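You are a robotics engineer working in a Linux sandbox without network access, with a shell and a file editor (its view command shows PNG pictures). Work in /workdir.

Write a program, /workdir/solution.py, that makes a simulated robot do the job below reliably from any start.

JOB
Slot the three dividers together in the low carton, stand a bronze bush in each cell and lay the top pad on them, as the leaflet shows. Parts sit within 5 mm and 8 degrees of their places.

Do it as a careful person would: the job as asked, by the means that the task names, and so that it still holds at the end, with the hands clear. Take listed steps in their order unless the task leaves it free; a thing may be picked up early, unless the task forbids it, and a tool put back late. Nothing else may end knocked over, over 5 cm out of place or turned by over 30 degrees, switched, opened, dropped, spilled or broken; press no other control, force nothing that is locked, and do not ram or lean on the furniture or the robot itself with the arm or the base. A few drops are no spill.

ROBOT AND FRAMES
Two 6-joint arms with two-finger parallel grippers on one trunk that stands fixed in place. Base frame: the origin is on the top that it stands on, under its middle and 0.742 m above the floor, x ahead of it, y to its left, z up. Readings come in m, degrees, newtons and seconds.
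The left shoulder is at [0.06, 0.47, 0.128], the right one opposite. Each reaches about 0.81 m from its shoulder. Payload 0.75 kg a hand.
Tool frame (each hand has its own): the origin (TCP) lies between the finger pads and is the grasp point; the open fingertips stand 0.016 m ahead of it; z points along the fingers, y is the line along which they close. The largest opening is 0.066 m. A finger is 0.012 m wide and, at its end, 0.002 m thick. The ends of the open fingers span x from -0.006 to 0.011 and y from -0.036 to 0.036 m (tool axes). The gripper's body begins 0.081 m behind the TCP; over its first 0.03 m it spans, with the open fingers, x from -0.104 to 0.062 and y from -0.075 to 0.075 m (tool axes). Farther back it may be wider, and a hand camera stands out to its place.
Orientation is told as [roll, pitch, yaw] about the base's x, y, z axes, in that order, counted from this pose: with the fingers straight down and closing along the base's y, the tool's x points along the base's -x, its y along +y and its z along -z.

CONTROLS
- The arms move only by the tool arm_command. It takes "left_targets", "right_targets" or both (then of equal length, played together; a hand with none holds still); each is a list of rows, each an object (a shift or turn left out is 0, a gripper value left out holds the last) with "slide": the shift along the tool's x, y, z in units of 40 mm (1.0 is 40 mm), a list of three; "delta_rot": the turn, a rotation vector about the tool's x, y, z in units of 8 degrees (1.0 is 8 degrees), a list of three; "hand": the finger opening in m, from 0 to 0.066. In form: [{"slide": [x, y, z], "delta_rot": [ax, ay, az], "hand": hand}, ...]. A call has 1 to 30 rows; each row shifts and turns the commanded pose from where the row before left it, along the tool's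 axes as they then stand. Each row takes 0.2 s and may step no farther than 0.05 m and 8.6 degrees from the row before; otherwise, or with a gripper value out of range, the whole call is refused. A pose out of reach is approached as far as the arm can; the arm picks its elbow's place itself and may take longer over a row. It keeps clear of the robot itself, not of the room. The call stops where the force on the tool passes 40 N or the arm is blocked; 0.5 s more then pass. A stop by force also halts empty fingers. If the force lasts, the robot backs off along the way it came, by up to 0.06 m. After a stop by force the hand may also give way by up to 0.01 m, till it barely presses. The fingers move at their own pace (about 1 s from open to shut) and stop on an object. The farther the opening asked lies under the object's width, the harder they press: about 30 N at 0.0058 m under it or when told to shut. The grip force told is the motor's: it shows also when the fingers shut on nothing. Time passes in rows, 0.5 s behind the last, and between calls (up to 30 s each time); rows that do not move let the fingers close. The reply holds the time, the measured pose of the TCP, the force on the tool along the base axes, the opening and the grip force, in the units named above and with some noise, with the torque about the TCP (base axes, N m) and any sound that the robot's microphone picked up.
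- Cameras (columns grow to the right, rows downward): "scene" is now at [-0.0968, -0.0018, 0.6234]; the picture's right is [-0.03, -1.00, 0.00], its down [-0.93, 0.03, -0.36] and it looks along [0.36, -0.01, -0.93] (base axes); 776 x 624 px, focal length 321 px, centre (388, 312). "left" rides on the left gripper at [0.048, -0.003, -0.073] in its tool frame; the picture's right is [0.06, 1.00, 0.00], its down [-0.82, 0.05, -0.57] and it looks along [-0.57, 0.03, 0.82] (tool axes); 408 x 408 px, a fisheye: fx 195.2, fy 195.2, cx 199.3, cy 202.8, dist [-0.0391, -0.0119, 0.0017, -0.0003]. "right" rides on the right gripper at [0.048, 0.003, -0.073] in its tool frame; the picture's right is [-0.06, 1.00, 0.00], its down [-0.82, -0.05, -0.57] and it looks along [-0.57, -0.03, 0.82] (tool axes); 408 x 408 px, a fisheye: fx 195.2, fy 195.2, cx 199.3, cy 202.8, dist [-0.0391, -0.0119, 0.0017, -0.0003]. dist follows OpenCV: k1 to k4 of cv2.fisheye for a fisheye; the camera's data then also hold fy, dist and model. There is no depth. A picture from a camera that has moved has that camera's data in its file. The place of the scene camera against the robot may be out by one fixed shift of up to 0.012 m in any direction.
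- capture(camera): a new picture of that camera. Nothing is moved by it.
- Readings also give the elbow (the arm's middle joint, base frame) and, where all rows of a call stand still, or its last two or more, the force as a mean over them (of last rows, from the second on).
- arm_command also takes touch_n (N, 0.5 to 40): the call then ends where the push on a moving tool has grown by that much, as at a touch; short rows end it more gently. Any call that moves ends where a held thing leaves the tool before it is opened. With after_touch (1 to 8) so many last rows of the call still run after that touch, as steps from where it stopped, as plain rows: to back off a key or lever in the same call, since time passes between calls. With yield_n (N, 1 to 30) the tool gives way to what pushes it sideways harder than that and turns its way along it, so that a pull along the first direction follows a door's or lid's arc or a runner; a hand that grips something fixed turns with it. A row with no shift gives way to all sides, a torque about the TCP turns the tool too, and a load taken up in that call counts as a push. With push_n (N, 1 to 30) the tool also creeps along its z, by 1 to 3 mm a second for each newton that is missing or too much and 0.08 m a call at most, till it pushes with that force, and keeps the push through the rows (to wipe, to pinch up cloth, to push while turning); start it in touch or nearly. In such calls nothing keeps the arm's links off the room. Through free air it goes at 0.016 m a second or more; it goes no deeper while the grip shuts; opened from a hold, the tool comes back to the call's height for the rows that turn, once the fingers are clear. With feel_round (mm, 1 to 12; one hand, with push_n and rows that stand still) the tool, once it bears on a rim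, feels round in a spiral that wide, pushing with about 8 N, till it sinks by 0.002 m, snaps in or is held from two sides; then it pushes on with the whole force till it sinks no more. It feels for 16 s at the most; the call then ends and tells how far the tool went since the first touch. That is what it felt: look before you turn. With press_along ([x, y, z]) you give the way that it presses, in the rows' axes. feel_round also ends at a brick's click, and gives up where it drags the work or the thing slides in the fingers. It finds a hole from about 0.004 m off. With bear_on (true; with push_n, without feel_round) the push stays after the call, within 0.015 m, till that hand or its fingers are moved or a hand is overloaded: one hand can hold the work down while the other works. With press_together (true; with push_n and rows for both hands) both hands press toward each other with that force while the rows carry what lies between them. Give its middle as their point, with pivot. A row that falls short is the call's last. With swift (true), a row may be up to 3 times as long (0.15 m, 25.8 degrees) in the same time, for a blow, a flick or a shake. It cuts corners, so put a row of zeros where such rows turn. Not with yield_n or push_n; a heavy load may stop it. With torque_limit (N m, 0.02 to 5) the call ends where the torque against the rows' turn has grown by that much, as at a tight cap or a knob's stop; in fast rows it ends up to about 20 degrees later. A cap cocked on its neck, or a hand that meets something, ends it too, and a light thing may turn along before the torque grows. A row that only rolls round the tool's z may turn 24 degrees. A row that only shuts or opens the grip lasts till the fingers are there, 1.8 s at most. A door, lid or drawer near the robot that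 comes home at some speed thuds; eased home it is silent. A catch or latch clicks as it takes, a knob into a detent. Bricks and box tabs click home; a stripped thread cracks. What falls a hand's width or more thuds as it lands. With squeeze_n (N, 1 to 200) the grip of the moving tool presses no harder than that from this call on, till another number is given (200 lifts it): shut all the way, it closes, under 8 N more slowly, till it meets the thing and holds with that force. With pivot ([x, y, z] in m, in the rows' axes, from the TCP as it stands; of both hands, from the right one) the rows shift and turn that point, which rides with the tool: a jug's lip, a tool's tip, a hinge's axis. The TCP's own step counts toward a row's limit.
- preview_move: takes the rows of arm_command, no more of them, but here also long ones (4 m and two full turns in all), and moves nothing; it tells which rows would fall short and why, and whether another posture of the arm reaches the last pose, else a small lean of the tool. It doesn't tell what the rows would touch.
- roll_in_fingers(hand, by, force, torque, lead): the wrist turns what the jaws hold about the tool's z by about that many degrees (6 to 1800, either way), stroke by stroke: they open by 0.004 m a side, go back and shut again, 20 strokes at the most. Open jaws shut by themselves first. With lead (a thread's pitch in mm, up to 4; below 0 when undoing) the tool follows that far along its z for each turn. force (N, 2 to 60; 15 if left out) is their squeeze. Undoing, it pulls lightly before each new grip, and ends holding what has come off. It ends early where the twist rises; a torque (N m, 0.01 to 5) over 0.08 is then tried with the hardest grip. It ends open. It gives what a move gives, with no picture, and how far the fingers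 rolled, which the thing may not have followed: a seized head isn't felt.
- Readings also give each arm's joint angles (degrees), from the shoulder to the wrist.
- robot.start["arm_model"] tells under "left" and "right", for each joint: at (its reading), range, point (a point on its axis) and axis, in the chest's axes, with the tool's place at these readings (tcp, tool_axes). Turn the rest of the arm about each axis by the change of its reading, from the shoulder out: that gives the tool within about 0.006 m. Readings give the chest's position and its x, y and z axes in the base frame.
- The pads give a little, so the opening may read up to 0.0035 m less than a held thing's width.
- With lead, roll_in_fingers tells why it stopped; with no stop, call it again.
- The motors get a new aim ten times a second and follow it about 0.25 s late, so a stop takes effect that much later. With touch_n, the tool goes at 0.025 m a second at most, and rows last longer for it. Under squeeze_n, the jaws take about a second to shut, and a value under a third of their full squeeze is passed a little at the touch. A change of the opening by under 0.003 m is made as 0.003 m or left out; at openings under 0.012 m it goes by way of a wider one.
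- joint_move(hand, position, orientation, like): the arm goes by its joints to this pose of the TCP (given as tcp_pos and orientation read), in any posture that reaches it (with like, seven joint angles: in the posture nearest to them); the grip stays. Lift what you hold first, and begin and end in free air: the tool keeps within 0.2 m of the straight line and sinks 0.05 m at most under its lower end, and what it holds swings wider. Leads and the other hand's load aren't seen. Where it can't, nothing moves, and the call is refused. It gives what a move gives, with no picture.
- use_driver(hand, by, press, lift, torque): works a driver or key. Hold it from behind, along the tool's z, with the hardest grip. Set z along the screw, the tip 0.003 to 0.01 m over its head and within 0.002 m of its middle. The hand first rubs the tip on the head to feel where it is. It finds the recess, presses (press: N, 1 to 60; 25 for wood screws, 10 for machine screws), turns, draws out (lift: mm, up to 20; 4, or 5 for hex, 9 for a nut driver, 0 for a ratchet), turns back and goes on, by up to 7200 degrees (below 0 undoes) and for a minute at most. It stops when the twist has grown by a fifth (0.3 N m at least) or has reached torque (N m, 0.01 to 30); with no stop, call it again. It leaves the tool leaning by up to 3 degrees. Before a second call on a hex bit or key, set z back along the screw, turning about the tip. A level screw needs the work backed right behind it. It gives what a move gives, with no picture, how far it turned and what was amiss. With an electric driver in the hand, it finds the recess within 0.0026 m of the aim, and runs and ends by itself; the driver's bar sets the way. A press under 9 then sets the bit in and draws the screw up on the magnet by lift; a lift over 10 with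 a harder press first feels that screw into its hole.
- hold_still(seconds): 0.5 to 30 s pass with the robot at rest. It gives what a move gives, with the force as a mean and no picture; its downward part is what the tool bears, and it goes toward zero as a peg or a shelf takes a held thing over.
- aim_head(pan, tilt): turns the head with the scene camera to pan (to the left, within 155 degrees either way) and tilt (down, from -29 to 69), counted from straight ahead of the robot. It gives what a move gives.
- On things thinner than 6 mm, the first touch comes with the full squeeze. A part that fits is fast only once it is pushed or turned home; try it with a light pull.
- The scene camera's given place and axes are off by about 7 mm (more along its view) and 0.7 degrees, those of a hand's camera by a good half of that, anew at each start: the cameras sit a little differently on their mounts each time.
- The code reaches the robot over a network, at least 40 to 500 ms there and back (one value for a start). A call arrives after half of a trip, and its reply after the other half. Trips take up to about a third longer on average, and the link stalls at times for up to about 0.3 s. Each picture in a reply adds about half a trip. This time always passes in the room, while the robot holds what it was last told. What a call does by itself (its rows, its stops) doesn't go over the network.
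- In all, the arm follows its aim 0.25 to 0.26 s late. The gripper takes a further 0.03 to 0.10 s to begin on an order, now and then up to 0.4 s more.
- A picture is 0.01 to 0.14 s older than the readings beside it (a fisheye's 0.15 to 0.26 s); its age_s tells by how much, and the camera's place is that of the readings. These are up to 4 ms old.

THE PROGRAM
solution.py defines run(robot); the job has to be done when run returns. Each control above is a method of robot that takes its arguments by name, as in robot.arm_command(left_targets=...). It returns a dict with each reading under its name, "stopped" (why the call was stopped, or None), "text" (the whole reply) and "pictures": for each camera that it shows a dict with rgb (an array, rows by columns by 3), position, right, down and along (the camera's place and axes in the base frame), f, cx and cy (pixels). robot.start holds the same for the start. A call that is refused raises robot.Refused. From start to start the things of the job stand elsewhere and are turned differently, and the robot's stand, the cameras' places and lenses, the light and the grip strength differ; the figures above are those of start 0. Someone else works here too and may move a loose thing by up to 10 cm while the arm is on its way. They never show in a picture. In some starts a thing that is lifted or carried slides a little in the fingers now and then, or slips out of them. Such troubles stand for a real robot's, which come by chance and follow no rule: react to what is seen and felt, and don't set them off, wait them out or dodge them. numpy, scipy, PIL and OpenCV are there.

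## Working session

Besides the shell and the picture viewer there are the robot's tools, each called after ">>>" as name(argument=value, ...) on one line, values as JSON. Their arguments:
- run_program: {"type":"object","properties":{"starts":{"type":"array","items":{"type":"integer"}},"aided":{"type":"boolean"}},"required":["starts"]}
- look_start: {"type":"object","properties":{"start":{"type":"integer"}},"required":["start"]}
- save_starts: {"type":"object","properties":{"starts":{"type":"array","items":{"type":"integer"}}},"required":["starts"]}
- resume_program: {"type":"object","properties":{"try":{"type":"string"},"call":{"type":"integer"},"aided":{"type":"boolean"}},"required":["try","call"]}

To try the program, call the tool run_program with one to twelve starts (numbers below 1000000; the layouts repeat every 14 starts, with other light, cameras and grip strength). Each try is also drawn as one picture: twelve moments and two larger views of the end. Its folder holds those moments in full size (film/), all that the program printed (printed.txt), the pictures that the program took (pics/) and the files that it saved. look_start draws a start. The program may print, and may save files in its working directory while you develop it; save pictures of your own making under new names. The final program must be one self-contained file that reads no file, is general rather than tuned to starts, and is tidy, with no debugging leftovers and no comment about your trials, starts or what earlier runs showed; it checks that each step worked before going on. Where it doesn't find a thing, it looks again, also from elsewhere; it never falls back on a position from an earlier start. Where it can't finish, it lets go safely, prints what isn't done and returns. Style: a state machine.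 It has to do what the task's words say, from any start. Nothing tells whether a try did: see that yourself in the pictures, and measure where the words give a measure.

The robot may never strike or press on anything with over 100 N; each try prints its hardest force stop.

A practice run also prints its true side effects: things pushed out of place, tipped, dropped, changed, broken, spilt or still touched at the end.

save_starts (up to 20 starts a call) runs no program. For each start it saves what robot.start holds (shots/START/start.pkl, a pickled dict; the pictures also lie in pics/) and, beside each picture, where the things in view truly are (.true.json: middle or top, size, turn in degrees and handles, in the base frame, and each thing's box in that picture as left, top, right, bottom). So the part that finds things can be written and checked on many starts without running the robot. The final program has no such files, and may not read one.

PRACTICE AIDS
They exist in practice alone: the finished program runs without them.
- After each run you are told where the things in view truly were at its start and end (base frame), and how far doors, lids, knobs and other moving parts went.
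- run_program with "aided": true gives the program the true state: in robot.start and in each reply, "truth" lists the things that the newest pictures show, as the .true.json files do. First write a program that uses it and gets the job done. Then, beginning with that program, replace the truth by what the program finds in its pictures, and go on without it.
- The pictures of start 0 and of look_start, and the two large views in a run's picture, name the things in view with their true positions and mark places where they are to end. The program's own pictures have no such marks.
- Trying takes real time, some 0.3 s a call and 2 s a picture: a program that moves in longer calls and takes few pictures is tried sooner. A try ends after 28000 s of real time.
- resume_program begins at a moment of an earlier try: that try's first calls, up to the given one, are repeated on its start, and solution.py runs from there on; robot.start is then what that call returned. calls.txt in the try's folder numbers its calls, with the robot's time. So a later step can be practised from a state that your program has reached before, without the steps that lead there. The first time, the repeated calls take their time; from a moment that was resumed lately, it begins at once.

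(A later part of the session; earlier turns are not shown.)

```bash
cd /workdir && cat src/l_job.py
```

```text
# --------------------------------------------------------------------------
# The job, as a state machine: each state returns the next one
# --------------------------------------------------------------------------

MOVED = doubt((4, 4, 0.1), (0.1, 0.1, 10))
GRIPPED = doubt((0.8, 0.2, 0.8), (0.4, 1.5, 0.4))
SET_DOWN = doubt((1.5, 1.5, 0.5), (1.0, 1.0, 1.5))
NUDGED = doubt((0.4, 0.4, 0.05), (0.3, 0.3, 2))
# Turned by so much, a divider passes the carton's rim with room to spare.
TWISTS = {LONG_DIVIDER: 20 * DEG, SHORT_DIVIDER: 26 * DEG, BUSH: 0, PAD: 0}
# How long to go on with one grip, and how long without getting one more part packed.
MOST_ATTEMPTS = 5
MOST_SETBACKS = 14
MOST_STEPS = 120


class Job:
    """set_up -> gauge -> survey -> choose -> pick -> carry -> enter -> insert -> release -> check -> survey ...

    survey leads to hunt where a thing is lost.  carry leads to hand_over or lay_aside where the thing cannot
    be seated as it is held.  Any setback leads to recover.  The last state is finish or give_up."""

    def __init__(self, robot):
        self.bench = Bench(robot)
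        self.arm = self.watcher = self.thing = self.hold = self.guise = self.seat = None
        self.holds, self.spots, self.tried = {}, [], []
        self.steps = self.setbacks = self.attempts = self.most_packed = 0

    def run(self):
        state = self.set_up
        while state:
            self.steps += 1
            if self.steps > MOST_STEPS or self.setbacks > MOST_SETBACKS:
                state = self.give_up
            try:
                state = state()
            except Hindered as setback:
                print(f"Setback: {setback}.")
                self.setbacks += 1
                state = self.recover

    # ---- States: finding things

    def set_up(self):
        """Finds the leaflet, clears the view, and finds how each hand's camera sits."""
        bench = self.bench
        bench.call("aim_head", pan=HEAD_AIMS[-1][0], tilt=HEAD_AIMS[-1][1])
        view = bench.look()
        bench.leaflet = find_leaflet(view.picture, view.camera.pose, 0)
        bench.park()
        for arm in bench.arms:
            shots = []
            for width in (25 * MM, FULLY_OPEN):
                arm.open(width)
                shots.append((bench.look(arm).picture, arm.width))
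            arm.camera.local, trust = locate_camera_on_hand(arm.camera.local, shots)
        return self.gauge

    def gauge(self):
        """Finds the things, and learns each arm's faults from views of the carton."""
        bench = self.bench
        bench.park()
        bench.search(bench.look())
        if bench.lost():
            bench.search_elsewhere()
        if not bench.carton.parent:
            raise Hindered("the carton is not to be seen")
        views = bench.look_round(apply(bench.carton.pose, CARTON_HEIGHT * Z), GAUGING_VIEWS)
        if sum(bench.measure(view, bench.carton) for view in views) < 3:
            bench.carton.lose()
            raise Hindered("the hands' cameras do not show the carton")
        self.spots = [thing.local[:2, 3] for thing in bench.borne_by(bench.table)]
        return self.survey

    def survey(self):
        bench = self.bench
        bench.park()
        self.watcher = None
        view = bench.look()
        bench.take_stock(view)
        if self.setbacks < 2:
            bench.search(view)
        return self.hunt if bench.lost() else self.choose

    def hunt(self):
        bench = self.bench
        for spot in bench.likely_spots():
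            if bench.lost():
                bench.hunt(spot)
        if bench.lost():
            bench.search_elsewhere()
        return self.choose

    # ---- States: taking a thing

    def choose(self):
        """Chooses the next thing, an arm and a hold, and goes there."""
        bench, left = self.bench, self.left()
        if not left:
            return self.finish
        things = [thing for thing in left if thing.parent is bench.carton]
        if not things:
            things = [thing for thing in left if thing.shape is left[0].shape and thing in bench.located()]
        if not things:
            self.setbacks += MOST_SETBACKS // 3
            raise Hindered(f"the {left[0].name} is nowhere to be found")
        usual = list(self.options(things, USUAL_HOLDS))
        if self.approach([option for option in usual if option[0] < SNAG_COST / 2], 4 * MM):
            return self.pick
        neighbours = [thing for thing in left if thing.parent and thing not in things
                      and any(touching(thing, other) for other in things)]
        options = usual + list(self.options(things, MAKESHIFT_HOLDS))
        options += [(cost + SNAG_COST / 2, *rest) for cost, *rest in self.options(neighbours, ALL_HOLDS)]
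        if self.approach(options, 4 * MM) or self.approach(options, 0):
            return self.pick
        things[0].lose()
        self.setbacks += MOST_SETBACKS // 4
        raise Hindered(f"the {things[0].name} cannot be taken as it lies")

    def approach(self, options, margin):
        """Adopts the best option that keeps the hand a margin off the arm's base, and goes before its thing."""
        for self.arm, self.thing, self.hold, self.guise in by_ease(options)[:50]:
            T = self.off_thing(0)
            inward = margin * unit(SHOULDER[self.arm.side] * (1, 1, 0) - T[:3, 3])
            way_in = [self.off_thing(back * MM) for back in (70, 45, 20, -2)]
            if self.bench.try_travel(self.arm, way_in + [shifted(T, inward + Z * z * MM) for z in (0, 40, 75)]):
                self.tried.append(T)
                self.attempts = 0
                return True
        return False

    def pick(self):
        """Closes in on the thing under the hand's camera, grips it, and takes it from what bore it."""
        bench, arm, thing, hold, giver = self.bench, self.arm, self.thing, self.hold, self.thing.parent
        self.eye(first=True)
        arm.glide(self.off_thing(35 * MM))
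        self.eye()
        arm.open(hold.opening)
        arm.settle(self.off_thing(28 * MM), hold.pinch, 2 * MM, 4 * MM, 2 * DEG)
        arm.glide(self.off_thing(4 * MM + 2 * hold.graze), 5 * MM)
        self.eye()
        if hold.graze:
            arm.settle(self.off_thing(7 * MM), hold.pinch, 0.7 * MM, 2 * MM)
        arm.settle(self.off_thing(0), hold.pinch, 1 * MM, 1.2 * MM)
        arm.shut(hold.squeeze)
        if not hold.fits(arm.width):
            if giver not in bench.arms:
                thing.lose()
            raise Hindered(f"the fingers missed the {thing.name}")
        thing.put(arm, hold.squared(inv(arm.pose) @ thing.pose @ self.guise), GRIPPED)
        self.holds[arm] = hold
        if giver in bench.arms:
            giver.let_go()
            giver.withdraw(-STAND_OFF * giver.pose[:3, 2])
            bench.send_home(giver)
        else:
            self.lift_from(giver)
        return self.carry

    def lift_from(self, base):
        """Lifts the thing, and puts it back if the holder or the carton comes along."""
        bench, arm, start = self.bench, self.arm, self.arm.pose
        for height in (25 * MM, 50 * MM):
            arm.withdraw(height * Z)
            if base is not bench.table and not bench.measure(bench.look(arm), base, 3 * JOSTLED, True, 0.45):
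                arm.glide(start, 4 * MM)
                arm.let_go()
                self.thing.lose()
                raise Hindered(f"the {self.thing.name} is jammed in the {base.name}")

    def carry(self):
        bench, arm, thing = self.bench, self.arm, self.thing
        self.attempts += 1
        if self.attempts > MOST_ATTEMPTS or not self.may_go_in(thing.shape):
            return self.lay_aside
        self.watch(SLID)
        seat = self.free_seat(thing.shape)
        room = bench.room(arm)
        for guise, in by_ease(ways_to_seat(room, thing.shape, bench.carton.pose @ seat, thing.local, self.holds[arm].width)):
            self.seat = seat @ guise
            if bench.try_travel(arm, [self.over_seat(self.rim() + height, 1) for height in (18 * MM, -6 * MM)]):
                if thing.shape is not BUSH:
                    self.post_watcher()
                return self.enter
        return self.lay_aside if thing.shape is BUSH else self.hand_over

    def hand_over(self):
        """Holds a sheet out to the other hand, and brings that hand before it."""
        bench, giver, thing = self.bench, self.arm, self.thing
        taker, shape = bench.other(giver), thing.shape
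        giving, taking = bench.room(giver), bench.room(taker, [thing])
        giving.other_arm = taking.other_arm = ARM_BASES * (1, 1, 0, 0)
        taker.open(FULLY_OPEN)
        shares = ways_to_share(shape, thing.local, giver.opening, ALL_HOLDS[shape])
        shares = by_ease((cost + self.prospect(taking, shape, hold), hold, *rest) for cost, hold, *rest in shares)
        for self.hold, self.guise, between in shares[:8]:
            for T, in by_ease(ways_to_meet(giving, taking, between, giver.opening))[:2]:
                if (bench.try_travel(giver, [T, T @ pose(-STAND_OFF * Z)])
                        and bench.try_travel(taker, [self.off_thing(back * MM) for back in (70, 35, -3)])):
                    self.watch(SLID)
                    self.arm = taker
                    return self.pick
        raise Hindered(f"the {thing.name} cannot change hands as it is held")

    def lay_aside(self):
        """Lays the held thing on a free spot of the table."""
        bench, arm, thing = self.bench, self.arm, self.thing

        def over_place(height):
            return bench.table.pose @ shifted(place, Z * height) @ inv(thing.local)

        for place, in by_ease(ways_to_lay(bench.room(arm), thing, bench.table.pose, self.spots))[:16]:
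            if bench.try_travel(arm, [over_place(50 * MM), over_place(0)]):
                break
        else:
            if thing.shape is BUSH:
                raise Hindered(f"there is no room to lay the {thing.name} down")
            return self.hand_over
        arm.glide(over_place(8 * MM))
        bench.measure(bench.look(arm), thing, SLID)
        for height in (4 * MM, 1.5 * MM, -0.5 * MM):
            arm.glide(over_place(height), 2 * MM)
        arm.let_go()
        thing.put(bench.table, place, MOVED / 2)
        arm.withdraw(STAND_OFF * Z)
        return self.survey

    # ---- States: putting a thing into the carton

    def enter(self):
        """Brings the thing's foot past the carton's rim."""
        rim = self.rim()
        self.watch(SLID, carton=True)
        self.lower(rim + 18 * MM, rim + 7 * MM, 1)
        self.watch(SLID / 3, carton=True)
        self.arm.settle(self.over_seat(rim + 3.5 * MM, 1), self.foot(), 1.2 * MM, 2 * MM, 1 * DEG)
        self.lower(rim + 3.5 * MM, rim - 5 * MM, 1)
        return self.insert

    def insert(self):
        """Squares the thing and lowers it home; a bush goes as far as the fingers can follow."""
        bench, arm, thing = self.bench, self.arm, self.thing
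        start, end = self.rim() - 7 * MM, -1 * MM
        if thing.shape is not PAD:
            arm.glide(self.over_seat(start + 1.5 * MM), 3 * MM)
            self.watch(SLID / 2, carton=True)
            arm.settle(self.over_seat(start), self.foot(), 0.9 * MM, 2 * MM, 1 * DEG)
        if thing.shape is BUSH:
            end = release_height(bench.room(arm), self.over_seat(0), self.holds[arm].width)
        self.lower(start, end)
        self.watch(SLID / 2, carton=True)
        if not alike(thing.shape, self.over_seat(max(end, 0)) @ thing.local, thing.pose, 4 * MM, 5 * DEG):
            raise Hindered(f"the {thing.name} did not go home")
        return self.release

    def release(self):
        arm, thing = self.arm, self.thing
        arm.open(self.holds[arm].width + SLACK)
        thing.put(self.bench.carton, self.seat, SET_DOWN)
        arm.open(max(arm.opening, 20 * MM))
        arm.withdraw(60 * MM * Z)
        arm.open(FULLY_OPEN)
        return self.check

    def check(self):
        """Looks whether the thing and the dividers stand as they should."""
        bench, thing, seen = self.bench, self.thing, False
        for arm in filter(None, (self.watcher, self.arm)):
            view = bench.look(arm)
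            bench.measure(view, bench.carton, JOSTLED / 2)
            seen = bench.measure(view, thing, support=0.65)
            for divider in bench.dividers:
                if divider.parent is bench.carton and thing not in (divider, bench.pad):
                    bench.measure(view, divider, NUDGED)
        if not seen:
            thing.lose()
        if thing in self.left():
            raise Hindered(f"the {thing.name} is not in its place")
        packed = len(bench.parts) - len(self.left())
        if packed > self.most_packed:
            self.most_packed, self.steps, self.setbacks, self.tried = packed, 0, 0, []
        return self.survey

    # ---- States: after a setback, and at the end

    def recover(self):
        """Notes what has left the fingers, and frees both hands."""
        bench = self.bench
        bench.call("hold_still", seconds=1)
        for arm in bench.arms:
            for thing in bench.borne_by(arm):
                if not self.holds[arm].fits(arm.width):
                    thing.lose()
        for arm in sorted(bench.arms, key=lambda arm: len(bench.borne_by(arm))):
            if not bench.borne_by(arm):
                arm.let_go()
                if norm(arm.pose[:3, 3] - bench.other(arm).pose[:3, 3]) < 0.08 and arm is not self.watcher:
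                    arm.withdraw(-50 * MM * arm.pose[:3, 2])
            arm.rise(0.135)
            if not arm.aim_known:
                arm.renew_aim()
        self.watcher = None
        if self.thing and self.thing.parent in bench.arms:
            self.arm = self.thing.parent
            bench.send_home(bench.other(self.arm))
            return self.carry
        return self.survey if self.spots else self.set_up

    def finish(self):
        print("Done: the dividers, the bushes and the top pad are in the carton.")

    def give_up(self):
        """Sets down what is held, clears the hands, and tells what is left."""
        for step in (self.set_down, self.bench.park):
            try:
                step()
            except Hindered as setback:
                print(f"Setback: {setback}.")
        print("Not done, still to be packed:", ", ".join(thing.name for thing in self.left()) + ".")

    def set_down(self):
        for arm in self.bench.arms:
            for thing in self.bench.borne_by(arm):
                room = self.bench.room(arm)
                for _ in range(12):
                    gap = room.gap(arm.q, arm.width, loaded=True)
                    if gap > 1.5 * MM:
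                        arm.glide(shifted(arm.pose, -gap * Z), 5 * MM)
                arm.let_go()
                thing.lose()
                arm.rise(0.135)

    # ---- What is to be done

    def left(self):
        """The parts that are not packed, in their order.  None counts as packed before those that go in earlier."""
        bench = self.bench

        def is_seated(thing):
            return thing.parent is bench.carton and any(
                alike(thing.shape, seat, thing.local, SEAT_LEEWAY[thing.shape], SEAT_TURN) for seat in SEATS[thing.shape])

        left = []
        for thing in bench.parts:
            if not is_seated(thing) or (left and thing.shape is not left[0].shape):
                left.append(thing)
        return left

    def may_go_in(self, shape):
        """Whether it is the turn of this shape, and nothing lies amiss in the carton."""
        left = self.left()
        return shape is left[0].shape and all(thing.parent is not self.bench.carton for thing in left)

    def free_seat(self, shape):
        left = self.left()
        taken = [thing.local for thing in self.bench.parts if thing.shape is shape and thing not in left]
        return min(SEATS[shape], key=lambda T: any(norm(T[:2, 3] - U[:2, 3]) < 15 * MM for U in taken))

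    def options(self, things, holds):
        """Values: an arm, one of the things, a hold and a guise.  What has been tried in vain costs more."""
        for arm in self.bench.arms:
            prospects = {}
            for thing in things:
                room = self.bench.room(arm, [thing])
                for hold in holds[thing.shape]:
                    for cost, guise in ways_to_take(room, thing.shape, thing.pose, hold):
                        if hold not in prospects:
                            prospects[hold] = self.prospect(room, thing.shape, hold)
                        tool = thing.pose @ guise @ inv(hold.met)
                        cost += 2 * sum(np.abs(offset(tool, T) / doubt(8, 12)).max() < 1 for T in self.tried)
                        yield cost + prospects[hold], arm, thing, hold, guise

    def prospect(self, room, shape, hold):
        """What it will cost to get a shape into its seat from a hold."""
        seat = self.bench.carton.pose @ self.free_seat(shape)
        cost = least(ways_to_seat(room, shape, seat, hold.local, hold.width))
        if cost < math.inf:
            return cost
        if shape is BUSH:
            return REGRIP_COST
        return REGRIP_COST + min(REGRIP_COST, least(ways_to_share(shape, hold.local, hold.opening, SEATING_HOLDS[shape])))

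    # ---- Looking at the thing at hand

    def eye(self, first=False):
        """Measures the thing that the hand is closing in on."""
        bench, thing, play = self.bench, self.thing, MOVED if first else JOSTLED
        view = bench.look(self.arm)
        if thing.parent in bench.arms:
            if not bench.track(view, thing) and first:
                raise Hindered(f"the {thing.name} is not seen in the other hand")
            return
        if thing.parent is bench.carton:
            bench.measure(view, bench.carton)
            sought = [(thing, IN_GROOVE * first)]
        elif thing.parent is bench.holder:
            sought = [(bench.holder, play), (thing, IN_GROOVE * first)]
        else:
            sought = [(thing, play)]
        for each, leeway in sought:
            if not bench.measure(view, each, leeway, whole=True, support=0.5):
                each.lose()
                raise Hindered(f"the {each.name} is no longer where it was")

    def watch(self, play, carton=False):
        """Measures how the thing sits in the fingers, and where the carton is."""
        bench, thing = self.bench, self.thing
        thing.loosen(play)
        seen = {thing: [], bench.carton: []}
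        for arm in filter(None, (self.watcher, self.arm)):
            view = bench.look(arm)
            if carton and bench.in_sight(view, bench.carton):
                seen[bench.carton].append(any(bench.measure(view, bench.carton, more * JOSTLED) for more in (0, 4)))
            if bench.in_sight(view, thing):
                seen[thing].append(bench.track(view, thing))
        for each, verdicts in seen.items():
            if verdicts and not any(verdicts):
                raise Hindered(f"the {each.name} is not seen where it should be")

    def post_watcher(self):
        """Brings the free hand's camera to where it sees the face of the held sheet and the carton."""
        bench, watcher = self.bench, self.bench.other(self.arm)
        room, spot = bench.room(watcher), apply(bench.carton.pose, CARTON_HEIGHT * Z)
        seated = carried(self.over_seat(0), HAND_BALLS)
        room.other_arm = np.r_[room.other_arm, seated, seated + (0, 0, 0.04, 0), seated + (0, 0, 0.08, 0)]
        face = (self.over_seat(0, 0.6) @ self.thing.local)[:3, 1]
        poses = [viewpoint(watcher, spot, heading(face) + azimuth * DEG, 40 * DEG, distance, -0.3)
                 for azimuth in (-40, -20, 0, 20, 40, 140, 160, 180, 200, 220) for distance in (0.22, 0.25, 0.28)]
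        watcher.open(FULLY_OPEN)
        for T, in by_ease((effort(room, T, FULLY_OPEN, 0) + 5 * norm(T[:3, 3] - spot), T) for T in poses):
            if bench.try_travel(watcher, [T]):
                self.watcher = watcher
                return

    # ---- Poses on the way

    def lower(self, start, end, slack=0):
        """Lowers the thing in short steps, and stops where it does not follow."""
        for height in np.linspace(start, end, math.ceil((start - end) / (4.5 * MM)) + 1)[1:]:
            T = self.over_seat(height, slack)
            for _ in range(3):
                self.arm.glide(T, 2.5 * MM)
                if self.arm.miss(T, self.foot())[2] < 3.2 * MM or height < 0:
                    break
            else:
                raise Hindered(f"the {self.thing.name} caught on an edge")

    def foot(self):
        return apply(self.thing.local, -Z * BUSH_LENGTH / 2 * (self.thing.shape is BUSH))

    def rim(self):
        """How high over its seat the held thing clears the carton's rim."""
        return CARTON_HEIGHT - CARTON_FLOOR - BUSH_LENGTH * (self.thing.shape is PAD)

    def off_thing(self, back):
        """The tool's pose so far short of taking the thing."""
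        T = self.thing.pose @ self.guise @ inv(self.hold.met)
        return shifted(T, back * (-T[:3, 2] if self.thing.parent in self.bench.arms else way_out(T)))

    def over_seat(self, height, slack=0):
        """The tool's pose with the held thing so high over its seat; with slack, kept off the rim."""
        bench, shape, spot = self.bench, self.thing.shape, self.seat[:3, 3]
        shift = Z * height
        if shape is SHORT_DIVIDER:
            slots = apply(bench.long_divider.local, [(x, 0, 36 * MM) for x in (-SLOT_X, SLOT_X)])
            shift += min(slots - spot, key=norm) * (1, 0.5, 0)
        elif shape is BUSH:
            walls = [(CARTON, np.eye(4))] + [(divider.shape, divider.local) for divider in bench.dividers]
            room = Group(walls).hit(spot + 15 * MM * Z, np.array([X, Y, -X, -Y]))[0]
            shift[:2] = np.clip((room[:2] - room[2:]) / 2, -3 * MM, 3 * MM)
            shift[:2] += np.sign(spot[:2].round(3)) * (0.6 - 2.6 * slack) * MM
        seat = shifted(self.seat, shift) @ flat_pose(0, 0, 0, slack * TWISTS[shape])
        return bench.carton.pose @ seat @ inv(self.thing.local)


def run(robot):
    Job(robot).run()
```

```bash
cd /workdir && cat src/i_arm.py src/k_plan.py
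```

```text
# --------------------------------------------------------------------------
# An arm: where it truly is, and how to bring it somewhere despite soft, sticking joints
# --------------------------------------------------------------------------

FULLY_OPEN = 0.066
ZEROS, SAG, BASE, TOOL, STRAY = slice(0, 6), 6, slice(7, 13), slice(13, 19), slice(19, 25)
STRAY_DOUBT = doubt(0.45, (0.22, 0.22, 0.12))
ARM_DOUBT = np.r_[np.array([1.0, 1.3, 1.3, 2.5, 2.5, 2.5]) * DEG, 0.15 * DEG,
                  doubt((8, 6, 4), (0.3, 0.3, 0.01)), doubt((0.4, 0.4, 0.8), 0.3), STRAY_DOUBT]
STICKING = np.array([0.27, 0.15, 0.45, 0.14, 0.1, 0.29]) * DEG
STICKING_BY_LOAD = np.array([0, 0.075, 0, 0, 0, 0]) * DEG
DROOP = np.array([0, 0.165, 0.165, 0.8, 0.5, 0]) * DEG


class Hindered(Exception):
    """A step could not be done as planned."""


def row(step):
    return {"slide": (step[:3] / 0.04).tolist(), "delta_rot": (step[3:] / (8 * DEG)).tolist()}


def way_out(T):
    """The steepest direction in which a hand at the pose T draws off what is between its fingers."""
    return unit(Z - T[2, 1] * T[:3, 1])


class Arm(Frame):
    def __init__(self, errors, side, call, start):
        super().__init__(errors, ARM_DOUBT)
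        self.side, self.call = side, call
        self.faults = np.zeros(len(ARM_DOUBT))
        self.faults[SAG], self.faults[TOOL][2] = -0.3 * DEG, -3.4 * MM
        self.home = RAISED + np.eye(6)[0] * JOINT_SIGN[side] * 12 * DEG
        self.q, self.width, self.opening = self.home, FULLY_OPEN, FULLY_OPEN
        self.read(start)
        self.aim, self.trim, self.aim_known = forward(side, self.q), np.zeros(6), False
        mount = inv(self.aim) @ Picture(start["pictures"][side]).told_pose
        self.camera = Frame(errors, np.zeros(6), self, mount)

    def read(self, reply):
        q = np.delete(reply[f"{self.side}_joint angles"], 2) * DEG * JOINT_SIGN[self.side]
        turn = Rotation.from_euler("xyz", reply[f"{self.side}_orientation"], degrees=True).as_matrix()
        told = pose(reply[f"{self.side}_tcp_pos"], turn @ FINGERS_DOWN)
        J, W = jacobian(self.side, q), weights_for(0.1 * MM, 0.05 * DEG)
        q += np.linalg.solve(J.T @ W @ J + np.eye(6) / (0.08 * DEG) ** 2,
                             J.T @ W @ offset(forward(self.side, q), told))
        keep = math.exp(-norm(q - self.q) / (50 * DEG))
        self.faults[STRAY] *= keep
        self.errors.fade(slice(self.slot.stop - 6, self.slot.stop), keep, np.diag(STRAY_DOUBT ** 2) * (1 - keep ** 2))
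        self.q, self.width = q, reply[f"{self.side}_grip_width"]

    def _true_joints(self, q):
        return q + self.faults[ZEROS] + np.eye(6)[2] * self.faults[SAG] * weight_torques(self.side, q)

    def pose_at(self, q):
        shoulder = pose(SHOULDER[self.side])
        T = nudge(forward(self.side, self._true_joints(q)), self.faults[TOOL] + self.faults[STRAY])
        return nudge(shoulder, self.faults[BASE]) @ inv(shoulder) @ T

    @property
    def pose(self):
        return self.pose_at(self.q)

    def slope(self):
        joints = jacobian(self.side, self._true_joints(self.q))
        J = np.zeros((6, len(self.errors.P)))
        J[:, self.slot] = np.c_[joints, joints[:, 2] * weight_torques(self.side, self.q)[2],
                                carried_over(shifted(self.pose, -SHOULDER[self.side])), np.eye(6), np.eye(6)]
        return J

    def absorb(self, change):
        self.faults += change

    def balls(self):
        return np.r_[carried(self.pose, hand_balls(self.width)), link_balls(self.side, self.q)]

    def joints_for(self, T):
        """The joint readings at which the tool truly has the pose T, or None."""
        shoulder = pose(SHOULDER[self.side])
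        tool = nudge(np.eye(4), self.faults[TOOL] + self.faults[STRAY])
        true = posture(self.side, shoulder @ inv(nudge(shoulder, self.faults[BASE])) @ T @ inv(tool))
        if true is None:
            return None
        q = true
        for _ in range(2):
            q = q + true - self._true_joints(q)
        return q if joint_room(q) > 0 else None

    def _send(self, rows, **options):
        for first in range(0, len(rows), 30):
            reply = self.call("arm_command", **{f"{self.side}_targets": rows[first:first + 30]}, **options)
            if reply["stopped"] or "out of reach" in reply["text"]:
                self._lose_aim(reply["stopped"] or "out of reach")

    def _lose_aim(self, reason):
        self.aim, self.aim_known = forward(self.side, self._lifted(self.q)), False
        raise Hindered(f"the {self.side} arm did not get there: {reason}")

    def _lifted(self, q):
        return q - DROOP * weight_torques(self.side, q)

    def can_follow(self, path):
        """Asks the robot whether it would get through these joint angles."""
        aims = [self.aim] + [forward(self.side, q) for q in path[::-math.ceil(len(path) / 30)][::-1]]
        rows = [row(offset(a, b)) for a, b in zip(aims, aims[1:])]
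        return "would fall short" not in self.call("preview_move", **{f"{self.side}_targets": rows})["text"]

    def follow(self, path):
        """Goes through joint angles, each joint led by what it takes to move it."""
        rows, anchor, sense = [], self.q, np.zeros(6)
        self.trim *= math.exp(-norm(path[-1] - self.q) / (40 * DEG))
        for q in path:
            anchor = np.clip(anchor, q - 0.15 * DEG, q + 0.15 * DEG)
            sense = (q - anchor) / (0.15 * DEG)
            lead = sense * (STICKING + STICKING_BY_LOAD * np.abs(weight_torques(self.side, q)))
            aim = forward(self.side, self._lifted(q) + self.trim + lead)
            whole = offset(self.aim, aim)
            for left in range(max(1, math.ceil(norm(whole[:3]) / 0.045), math.ceil(norm(whole[3:]) / (8 * DEG))), 0, -1):
                step = offset(self.aim, aim) / left
                rows.append(row(step))
                self.aim = nudge(self.aim, step)
        self._send(rows)
        if norm(offset(forward(self.side, path[-1]), forward(self.side, self.q))[:3]) > 20 * MM:
            self._lose_aim("it is held back")
        self._learn(path[-1], sense)

    def _learn(self, goal, sense):
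        self.trim += 0.3 * np.abs(sense) * np.clip(goal - self.q, -0.5 * DEG, 0.5 * DEG)
        self.trim = np.clip(self.trim, -0.8 * DEG, 0.8 * DEG)

    def glide(self, T, pace=10 * MM):
        """Goes straight to the tool pose T, by about so much a row."""
        start = self.pose
        whole = offset(start, T)
        count = max(1, math.ceil(norm(whole[:3]) / pace), math.ceil(norm(whole[3:]) / (4 * DEG)))
        path = [self.joints_for(nudge(start, whole * part)) for part in eased(count)]
        if any(q is None for q in path):
            raise Hindered(f"the {self.side} arm cannot reach there")
        self.follow(path)

    def withdraw(self, way):
        """Goes straight by the vector way, slowly at first."""
        start = self.pose
        self.glide(shifted(start, unit(way) * min(norm(way), 20 * MM)), 4 * MM)
        if norm(way) > 20 * MM:
            self.glide(shifted(start, way))

    def rise(self, level):
        """Draws the hand up toward a level, as far as the arm can follow."""
        way, length = way_out(self.pose), 0
        while (self.pose[2, 3] + length < level
               and self.joints_for(shifted(self.pose, way * (length + 15 * MM))) is not None):
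            length += 10 * MM
        if length:
            self.withdraw(way * length)

    def miss(self, T, point):
        """How far a point of the tool is from where it is at the pose T."""
        return apply(self.pose, point) - apply(T, point)

    def settle(self, T, point=(0, 0, 0), sideways=1.2 * MM, height=1.5 * MM, turn=1.2 * DEG):
        """Corrects the pose until a point of the tool is close enough to its place."""
        for attempt in range(9):
            miss, ease = self.miss(T, point), 1 + 0.12 * attempt
            if (norm(miss[:2]) < sideways * ease and abs(miss[2]) < height * ease
                    and norm(offset(self.pose, T)[3:]) < turn * ease ** 2):
                return True
            self.glide(T, 5 * MM)
        return False

    def open(self, width):
        self.opening = min(width, FULLY_OPEN)
        if abs(self.opening - self.width) > 1 * MM:
            self._send([{"hand": float(self.opening)}] + [row(np.zeros(6))] * 3)

    def shut(self, squeeze):
        self._send([{"hand": 0.0}] + [row(np.zeros(6))] * 3, squeeze_n=squeeze)

    def let_go(self):
        """Opens as far as before the fingers were shut."""
        self.open(self.opening)

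    def renew_aim(self):
        """Makes the commanded pose known again; the hand has to be in free air."""
        q = self._lifted(self.q)
        T = forward(self.side, q)
        turn = Rotation.from_matrix(T[:3, :3] @ FINGERS_DOWN).as_euler("xyz", degrees=True)
        self.call("joint_move", hand=self.side, position=T[:3, 3].tolist(), orientation=turn.tolist(),
                  like=np.insert(q * JOINT_SIGN[self.side] / DEG, 2, 0).tolist())
        self.aim, self.trim, self.aim_known = T, np.zeros(6), True


# --------------------------------------------------------------------------
# Ways to hold the things
# --------------------------------------------------------------------------

PADS = np.array([4, 0, 8.5]) * MM
TIPS = np.array([4, 0, 14.3]) * MM
FULL_SQUEEZE, LIGHT_SQUEEZE = 200, 6


class Hold:
    """A way to hold a thing: the fingers close on a spot of it (in millimetres) along its direction across.

    The tool is tilted about that direction, and may lean by some degrees until the fingers square the thing.
    met is the thing's pose in the tool's frame before they do, and local its pose after."""

    def __init__(self, spot, tilt, width, opening, cost=0.0, across=Y, lean=0, edgewise=False):
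        tool = pose(np.array(spot) * MM, swing(Y, across) @ rot(Y * tilt * DEG) @ FINGERS_DOWN)
        self.pinch, self.squeeze = (TIPS, LIGHT_SQUEEZE) if edgewise else (PADS, FULL_SQUEEZE)
        self.local, self.met = (pose(self.pinch, rot(X * angle * DEG)) @ inv(tool) for angle in (0, lean))
        self.width, self.opening, self.cost = width * MM, opening * MM, cost + abs(lean) / 12
        self.graze = 2.5 * MM * edgewise

    def squared(self, local):
        """The pose in the tool's frame that a thing takes from local as the fingers close on it."""
        error = local @ inv(self.local)
        error = pose(self.pinch, swing(error[:3, 1], Y)) @ shifted(error, -self.pinch)
        return shifted(error, -Y * apply(error, self.pinch)[1]) @ self.local

    def fits(self, width):
        """Whether fingers that have stopped at this opening hold the thing."""
        return max(1.2 * MM, self.width - 5 * MM) < width < self.width + 1.2 * MM


def rim_holds(centre, across, length, width, places):
    """Holds on the faces of a sheet, all round its rim."""
    spots = [(x, 0, sign * (width / 2 - 7), 90 - 90 * sign) for sign in (1, -1) for x in places]
    spots += [(sign * (length / 2 - 7), 0, z, 90 * sign) for sign in (1, -1) for z in (-14, 0, 14)]
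    return [Hold(centre + swing(Y, across) @ spot, tilt + slant, 4, opening, 1 + abs(slant) / 40 + 10 / opening,
                 across, lean)
            for *spot, tilt in spots for slant in (0, -25, 25, -50, 50)
            for lean, opening in ((0, 20), (0, 11), (-18, 17), (18, 17), (-35, 24), (35, 24))]


def edge_holds(places, tongues, level):
    """Light holds on the edges of a divider that lies on its face: across its height, or across a tongue."""
    return ([Hold((x, 0, 24), 0, 48, opening, 3 + abs(x) / 30 + (60 - opening) / 6, across, edgewise=True)
             for x in places for across in (Z, -Z) for opening in (60, 53)]
            + [Hold((x, 0, level), tilt + slant, 33, 35.5, 7 + abs(x) / 30 + abs(slant) / 30, X, edgewise=True)
               for x in tongues for tilt in (90, -90) for slant in (0, -22, 22, -45, 45)])


# A bush is taken aslant near one end, so that the hand stays over the table both
# where the bush lies and where it stands.  A short divider is taken beside its slot.
USUAL_HOLDS = {
    LONG_DIVIDER: [Hold((0, 0, 41), tilt, 4, 22, abs(tilt) / 40) for tilt in (0, -20, 20)],
    SHORT_DIVIDER: [Hold((x, 0, 42), 0, 4, 20, cost) for x, cost in ((-18, 0), (18, 0.5))],
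    PAD: [Hold((0, 0, 19), tilt, 4, 26, abs(tilt) / 40) for tilt in (0, -20, 20, -35, 35)],
    BUSH: [Hold((0, 0, 14), tilt, 30, opening, abs(tilt - 47) / 30 + (50 - opening) / 30)
           for tilt in (47, 42, 55, 62) for opening in (50, 42)],
}
# For things that lie badly.  With most of these, the thing has to change hands or be laid down again.
MAKESHIFT_HOLDS = {
    LONG_DIVIDER: rim_holds(24 * Z, Y, 109, 48, (0, -38, 38)) + edge_holds((0, -34, 34), (0, -38, 38), 37),
    SHORT_DIVIDER: rim_holds(24 * Z, Y, 71, 48, (-18, 18)) + edge_holds((-13, 13, -27, 27), (-19, 19), 11),
    PAD: ([Hold((0, 0, 19), tilt, 4, 26, abs(tilt) / 40, lean=lean) for tilt in (0, -30, 30) for lean in (-25, 25)]
          + rim_holds(2 * Z, Z, 107, 69, (0,)) + rim_holds(2 * Z, -Z, 107, 69, (0,))),
    BUSH: [Hold((0, 0, 18), tilt, 30, 40, 1) for tilt in (0, 25, -25, 42)] + [
        hold for tilt in (90, 70, 110, 55, 125) for hold in (
            Hold((0, 0, 0), tilt, 30, 48, abs(tilt - 90) / 60),
            Hold((0, 0, 12), tilt, 30, 39, abs(tilt - 90) / 60 + 0.5),
            Hold((11, 0, 0), tilt, 50, 63, abs(tilt - 90) / 60 + 0.5, Z))],
}
ALL_HOLDS = {shape: USUAL_HOLDS[shape] + MAKESHIFT_HOLDS[shape] for shape in PACKING_ORDER}
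SEATING_HOLDS = {shape: [hold for hold in holds if hold.met[2, 2] < -0.99] for shape, holds in ALL_HOLDS.items()}


def guises(shape, T):
    """The poses that are the same as T for this shape."""
    if shape is not BUSH:
        return [T, T @ HALF_TURN]
    axis = T[:3, 2]
    if abs(axis[2]) > 0.7:
        return [pose(T[:3, 3], swing(Z, axis * np.sign(axis[2])) @ rot(Z * yaw * DEG)) for yaw in range(0, 360, 15)]
    across = unit(np.cross(axis, Z))
    return [pose(T[:3, 3], np.c_[np.cross(across, axis), s * across, s * axis] @ rot(Z * roll * DEG))
            for s in (1, -1) for roll in (0, -9, 9, -18, 18, -26, 26)]


# --------------------------------------------------------------------------
# Planning: each ways_to_... yields options (cost, values...)
# --------------------------------------------------------------------------

SEAT_LEEWAY = {LONG_DIVIDER: 3.5 * MM, SHORT_DIVIDER: 3.5 * MM, BUSH: 6 * MM, PAD: 4.5 * MM}
SEAT_TURN = 6 * DEG
LEAST_GAP = 1.5 * MM
STAND_OFF = 70 * MM
SLACK = 9 * MM
REGRIP_COST = 15
SNAG_COST = 40


def by_ease(options):
    """The values of the possible ones among options, the cheapest first."""
    return [values for cost, *values in sorted(options, key=lambda option: option[0]) if cost < math.inf]


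def effort(room, T, width, way):
    """How awkward it is to go straight from the tool pose T by the vector way; infinite if impossible."""
    path, gaps = [], []
    for part in np.linspace(0, 1, 5 if norm(way) else 1):
        q = room.arm.joints_for(shifted(T, part * way))
        gaps.append(-math.inf if q is None else room.gap(q, width))
        if gaps[-1] < LEAST_GAP or (path and np.abs(q - path[-1]).max() > 30 * DEG):
            return math.inf
        path.append(q)
    if norm(offset(room.arm.pose_at(path[0]), T)[3:]) > 0.5 * DEG:
        return math.inf
    return (np.mean(10 * MM / np.add(gaps, 2 * MM)) + 4 * DEG / (min(map(joint_room, path)) + 0.5 * DEG)
            + (20 * DEG / min(q[4] for q in path)) ** 2 + 15 * DEG / min(q[2] for q in path))


def release_height(room, T, width):
    """How high over its seat a bush has to be let go, so that the opening fingers touch nothing."""
    fingers = finger_balls(width + SLACK)
    return next((height for height in np.arange(15, 60) * MM
                 if room.space(carried(shifted(T, Z * height), fingers)) > 3 * MM), 60 * MM)


def snag(room, shape, T):
    """How badly a shape would catch on others if it were lifted from the pose T."""
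    core = np.pad(apply(T, shape.core[::3]), ((0, 0), (0, 1)))
    caught = [np.sum(box_gaps(core + (0, 0, z * MM, 0), room.corners, room.poses) < -0.5 * MM) for z in (2, 8, 15, 30)]
    return SNAG_COST * min(1, max(caught) / 4)


def ways_to_take(room, shape, T, hold):
    """Values: the guise in which a shape at the pose T is taken, as a pose in its own frame."""
    for guise in guises(shape, T):
        tool = guise @ inv(hold.met)
        if tool[2, 2] < -0.3:
            way = way_out(tool)
            awkward = effort(room, shifted(tool, hold.graze * way), hold.opening, STAND_OFF * way)
            if awkward < math.inf:
                yield hold.cost + 2 * abs(tool[2, 1]) + awkward + snag(room, shape, tool @ hold.local), inv(T) @ guise


def ways_to_seat(room, shape, T, local, width):
    """Values: the guise of the seat T to which a shape is brought that has the pose local in the hand."""
    for guise in guises(shape, T):
        tool = guise @ inv(local)
        if tool[2, 2] < -0.3:
            low = release_height(room, tool, width) if shape is BUSH else 0
            yield effort(room, shifted(tool, Z * low), width + SLACK, Z * (75 * MM - low)), inv(T) @ guise


def ways_to_share(shape, local, opening, holds):
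    """Values: a hold and guise for a second hand on a held sheet, and that hand's pose in the first one's frame."""
    for hold, guise in itertools.product(holds, guises(shape, np.eye(4))):
        T = local @ guise @ inv(hold.local)
        if hold.squeeze == FULL_SQUEEZE and np.allclose(hold.met, hold.local) and -0.55 < T[2, 2] < 0.6:
            gap = ball_gap(hand_balls(opening, 8 * MM), carried(T, hand_balls(hold.opening, 8 * MM)))
            if gap > 3 * MM:
                yield hold.cost + 15 * MM / gap - 2 * T[2, 2], hold, guise, T


def ways_to_meet(giving, taking, between, width):
    """Values: the giving hand's pose, for a taking hand at the pose between in its frame."""
    apart, ahead = unit(Z - between[:3, 2]), unit(Z + between[:3, 2])
    toward = unit(SHOULDER[taking.arm.side] - SHOULDER[giving.arm.side])
    level = np.c_[toward, -Z, np.cross(toward, -Z)] @ np.c_[apart, ahead, np.cross(apart, ahead)].T
    for x, z, pitch, roll in itertools.product((0.2, 0.3), (0.17, 0.23), (0, -30, 30), (0, -15, 15)):
        T = pose((x, 0, z), rot(Y * pitch * DEG) @ rot(X * roll * DEG) @ level)
        U = T @ between
        cost = effort(giving, T, width, -STAND_OFF * T[:3, 2]) + effort(taking, U, FULLY_OPEN, -STAND_OFF * U[:3, 2])
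        if cost < math.inf and giving.space(carried(T, giving.load)) > 20 * MM:
            yield cost + 5 * z, T


def ways_to_lay(room, thing, table, spots):
    """Values: a pose on the table, amid two of the spots, in which to lay down a held thing."""
    hold = USUAL_HOLDS[thing.shape][0]
    for a, b in itertools.combinations_with_replacement(spots, 2):
        spot = pose((*(a + b) / 2, 0))
        if room.space(carried(table @ spot, np.array([[0, 0, 50, 48]]) * MM)) < 0:
            continue
        for stance in turned(ON_ITS_SIDE if thing.shape is BUSH else UPRIGHT, 360, 30):
            T = table @ spot @ stance
            tool = T @ inv(thing.local)
            if room.space(carried(shifted(tool, 15 * MM * Z), room.load)) > 13 * MM:
                laying = effort(room, tool, room.arm.opening, STAND_OFF * Z)
                taking = min(effort(room, U @ inv(hold.local), hold.opening, STAND_OFF * Z)
                             for U in (T, pose(T[:3, 3], HALF_TURN[:3, :3] @ T[:3, :3])))
                yield laying + 2 * taking + norm(T[:3, 3] - thing.pose[:3, 3]), spot @ stance


def least(options):
    return min((option[0] for option in options), default=math.inf)
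```

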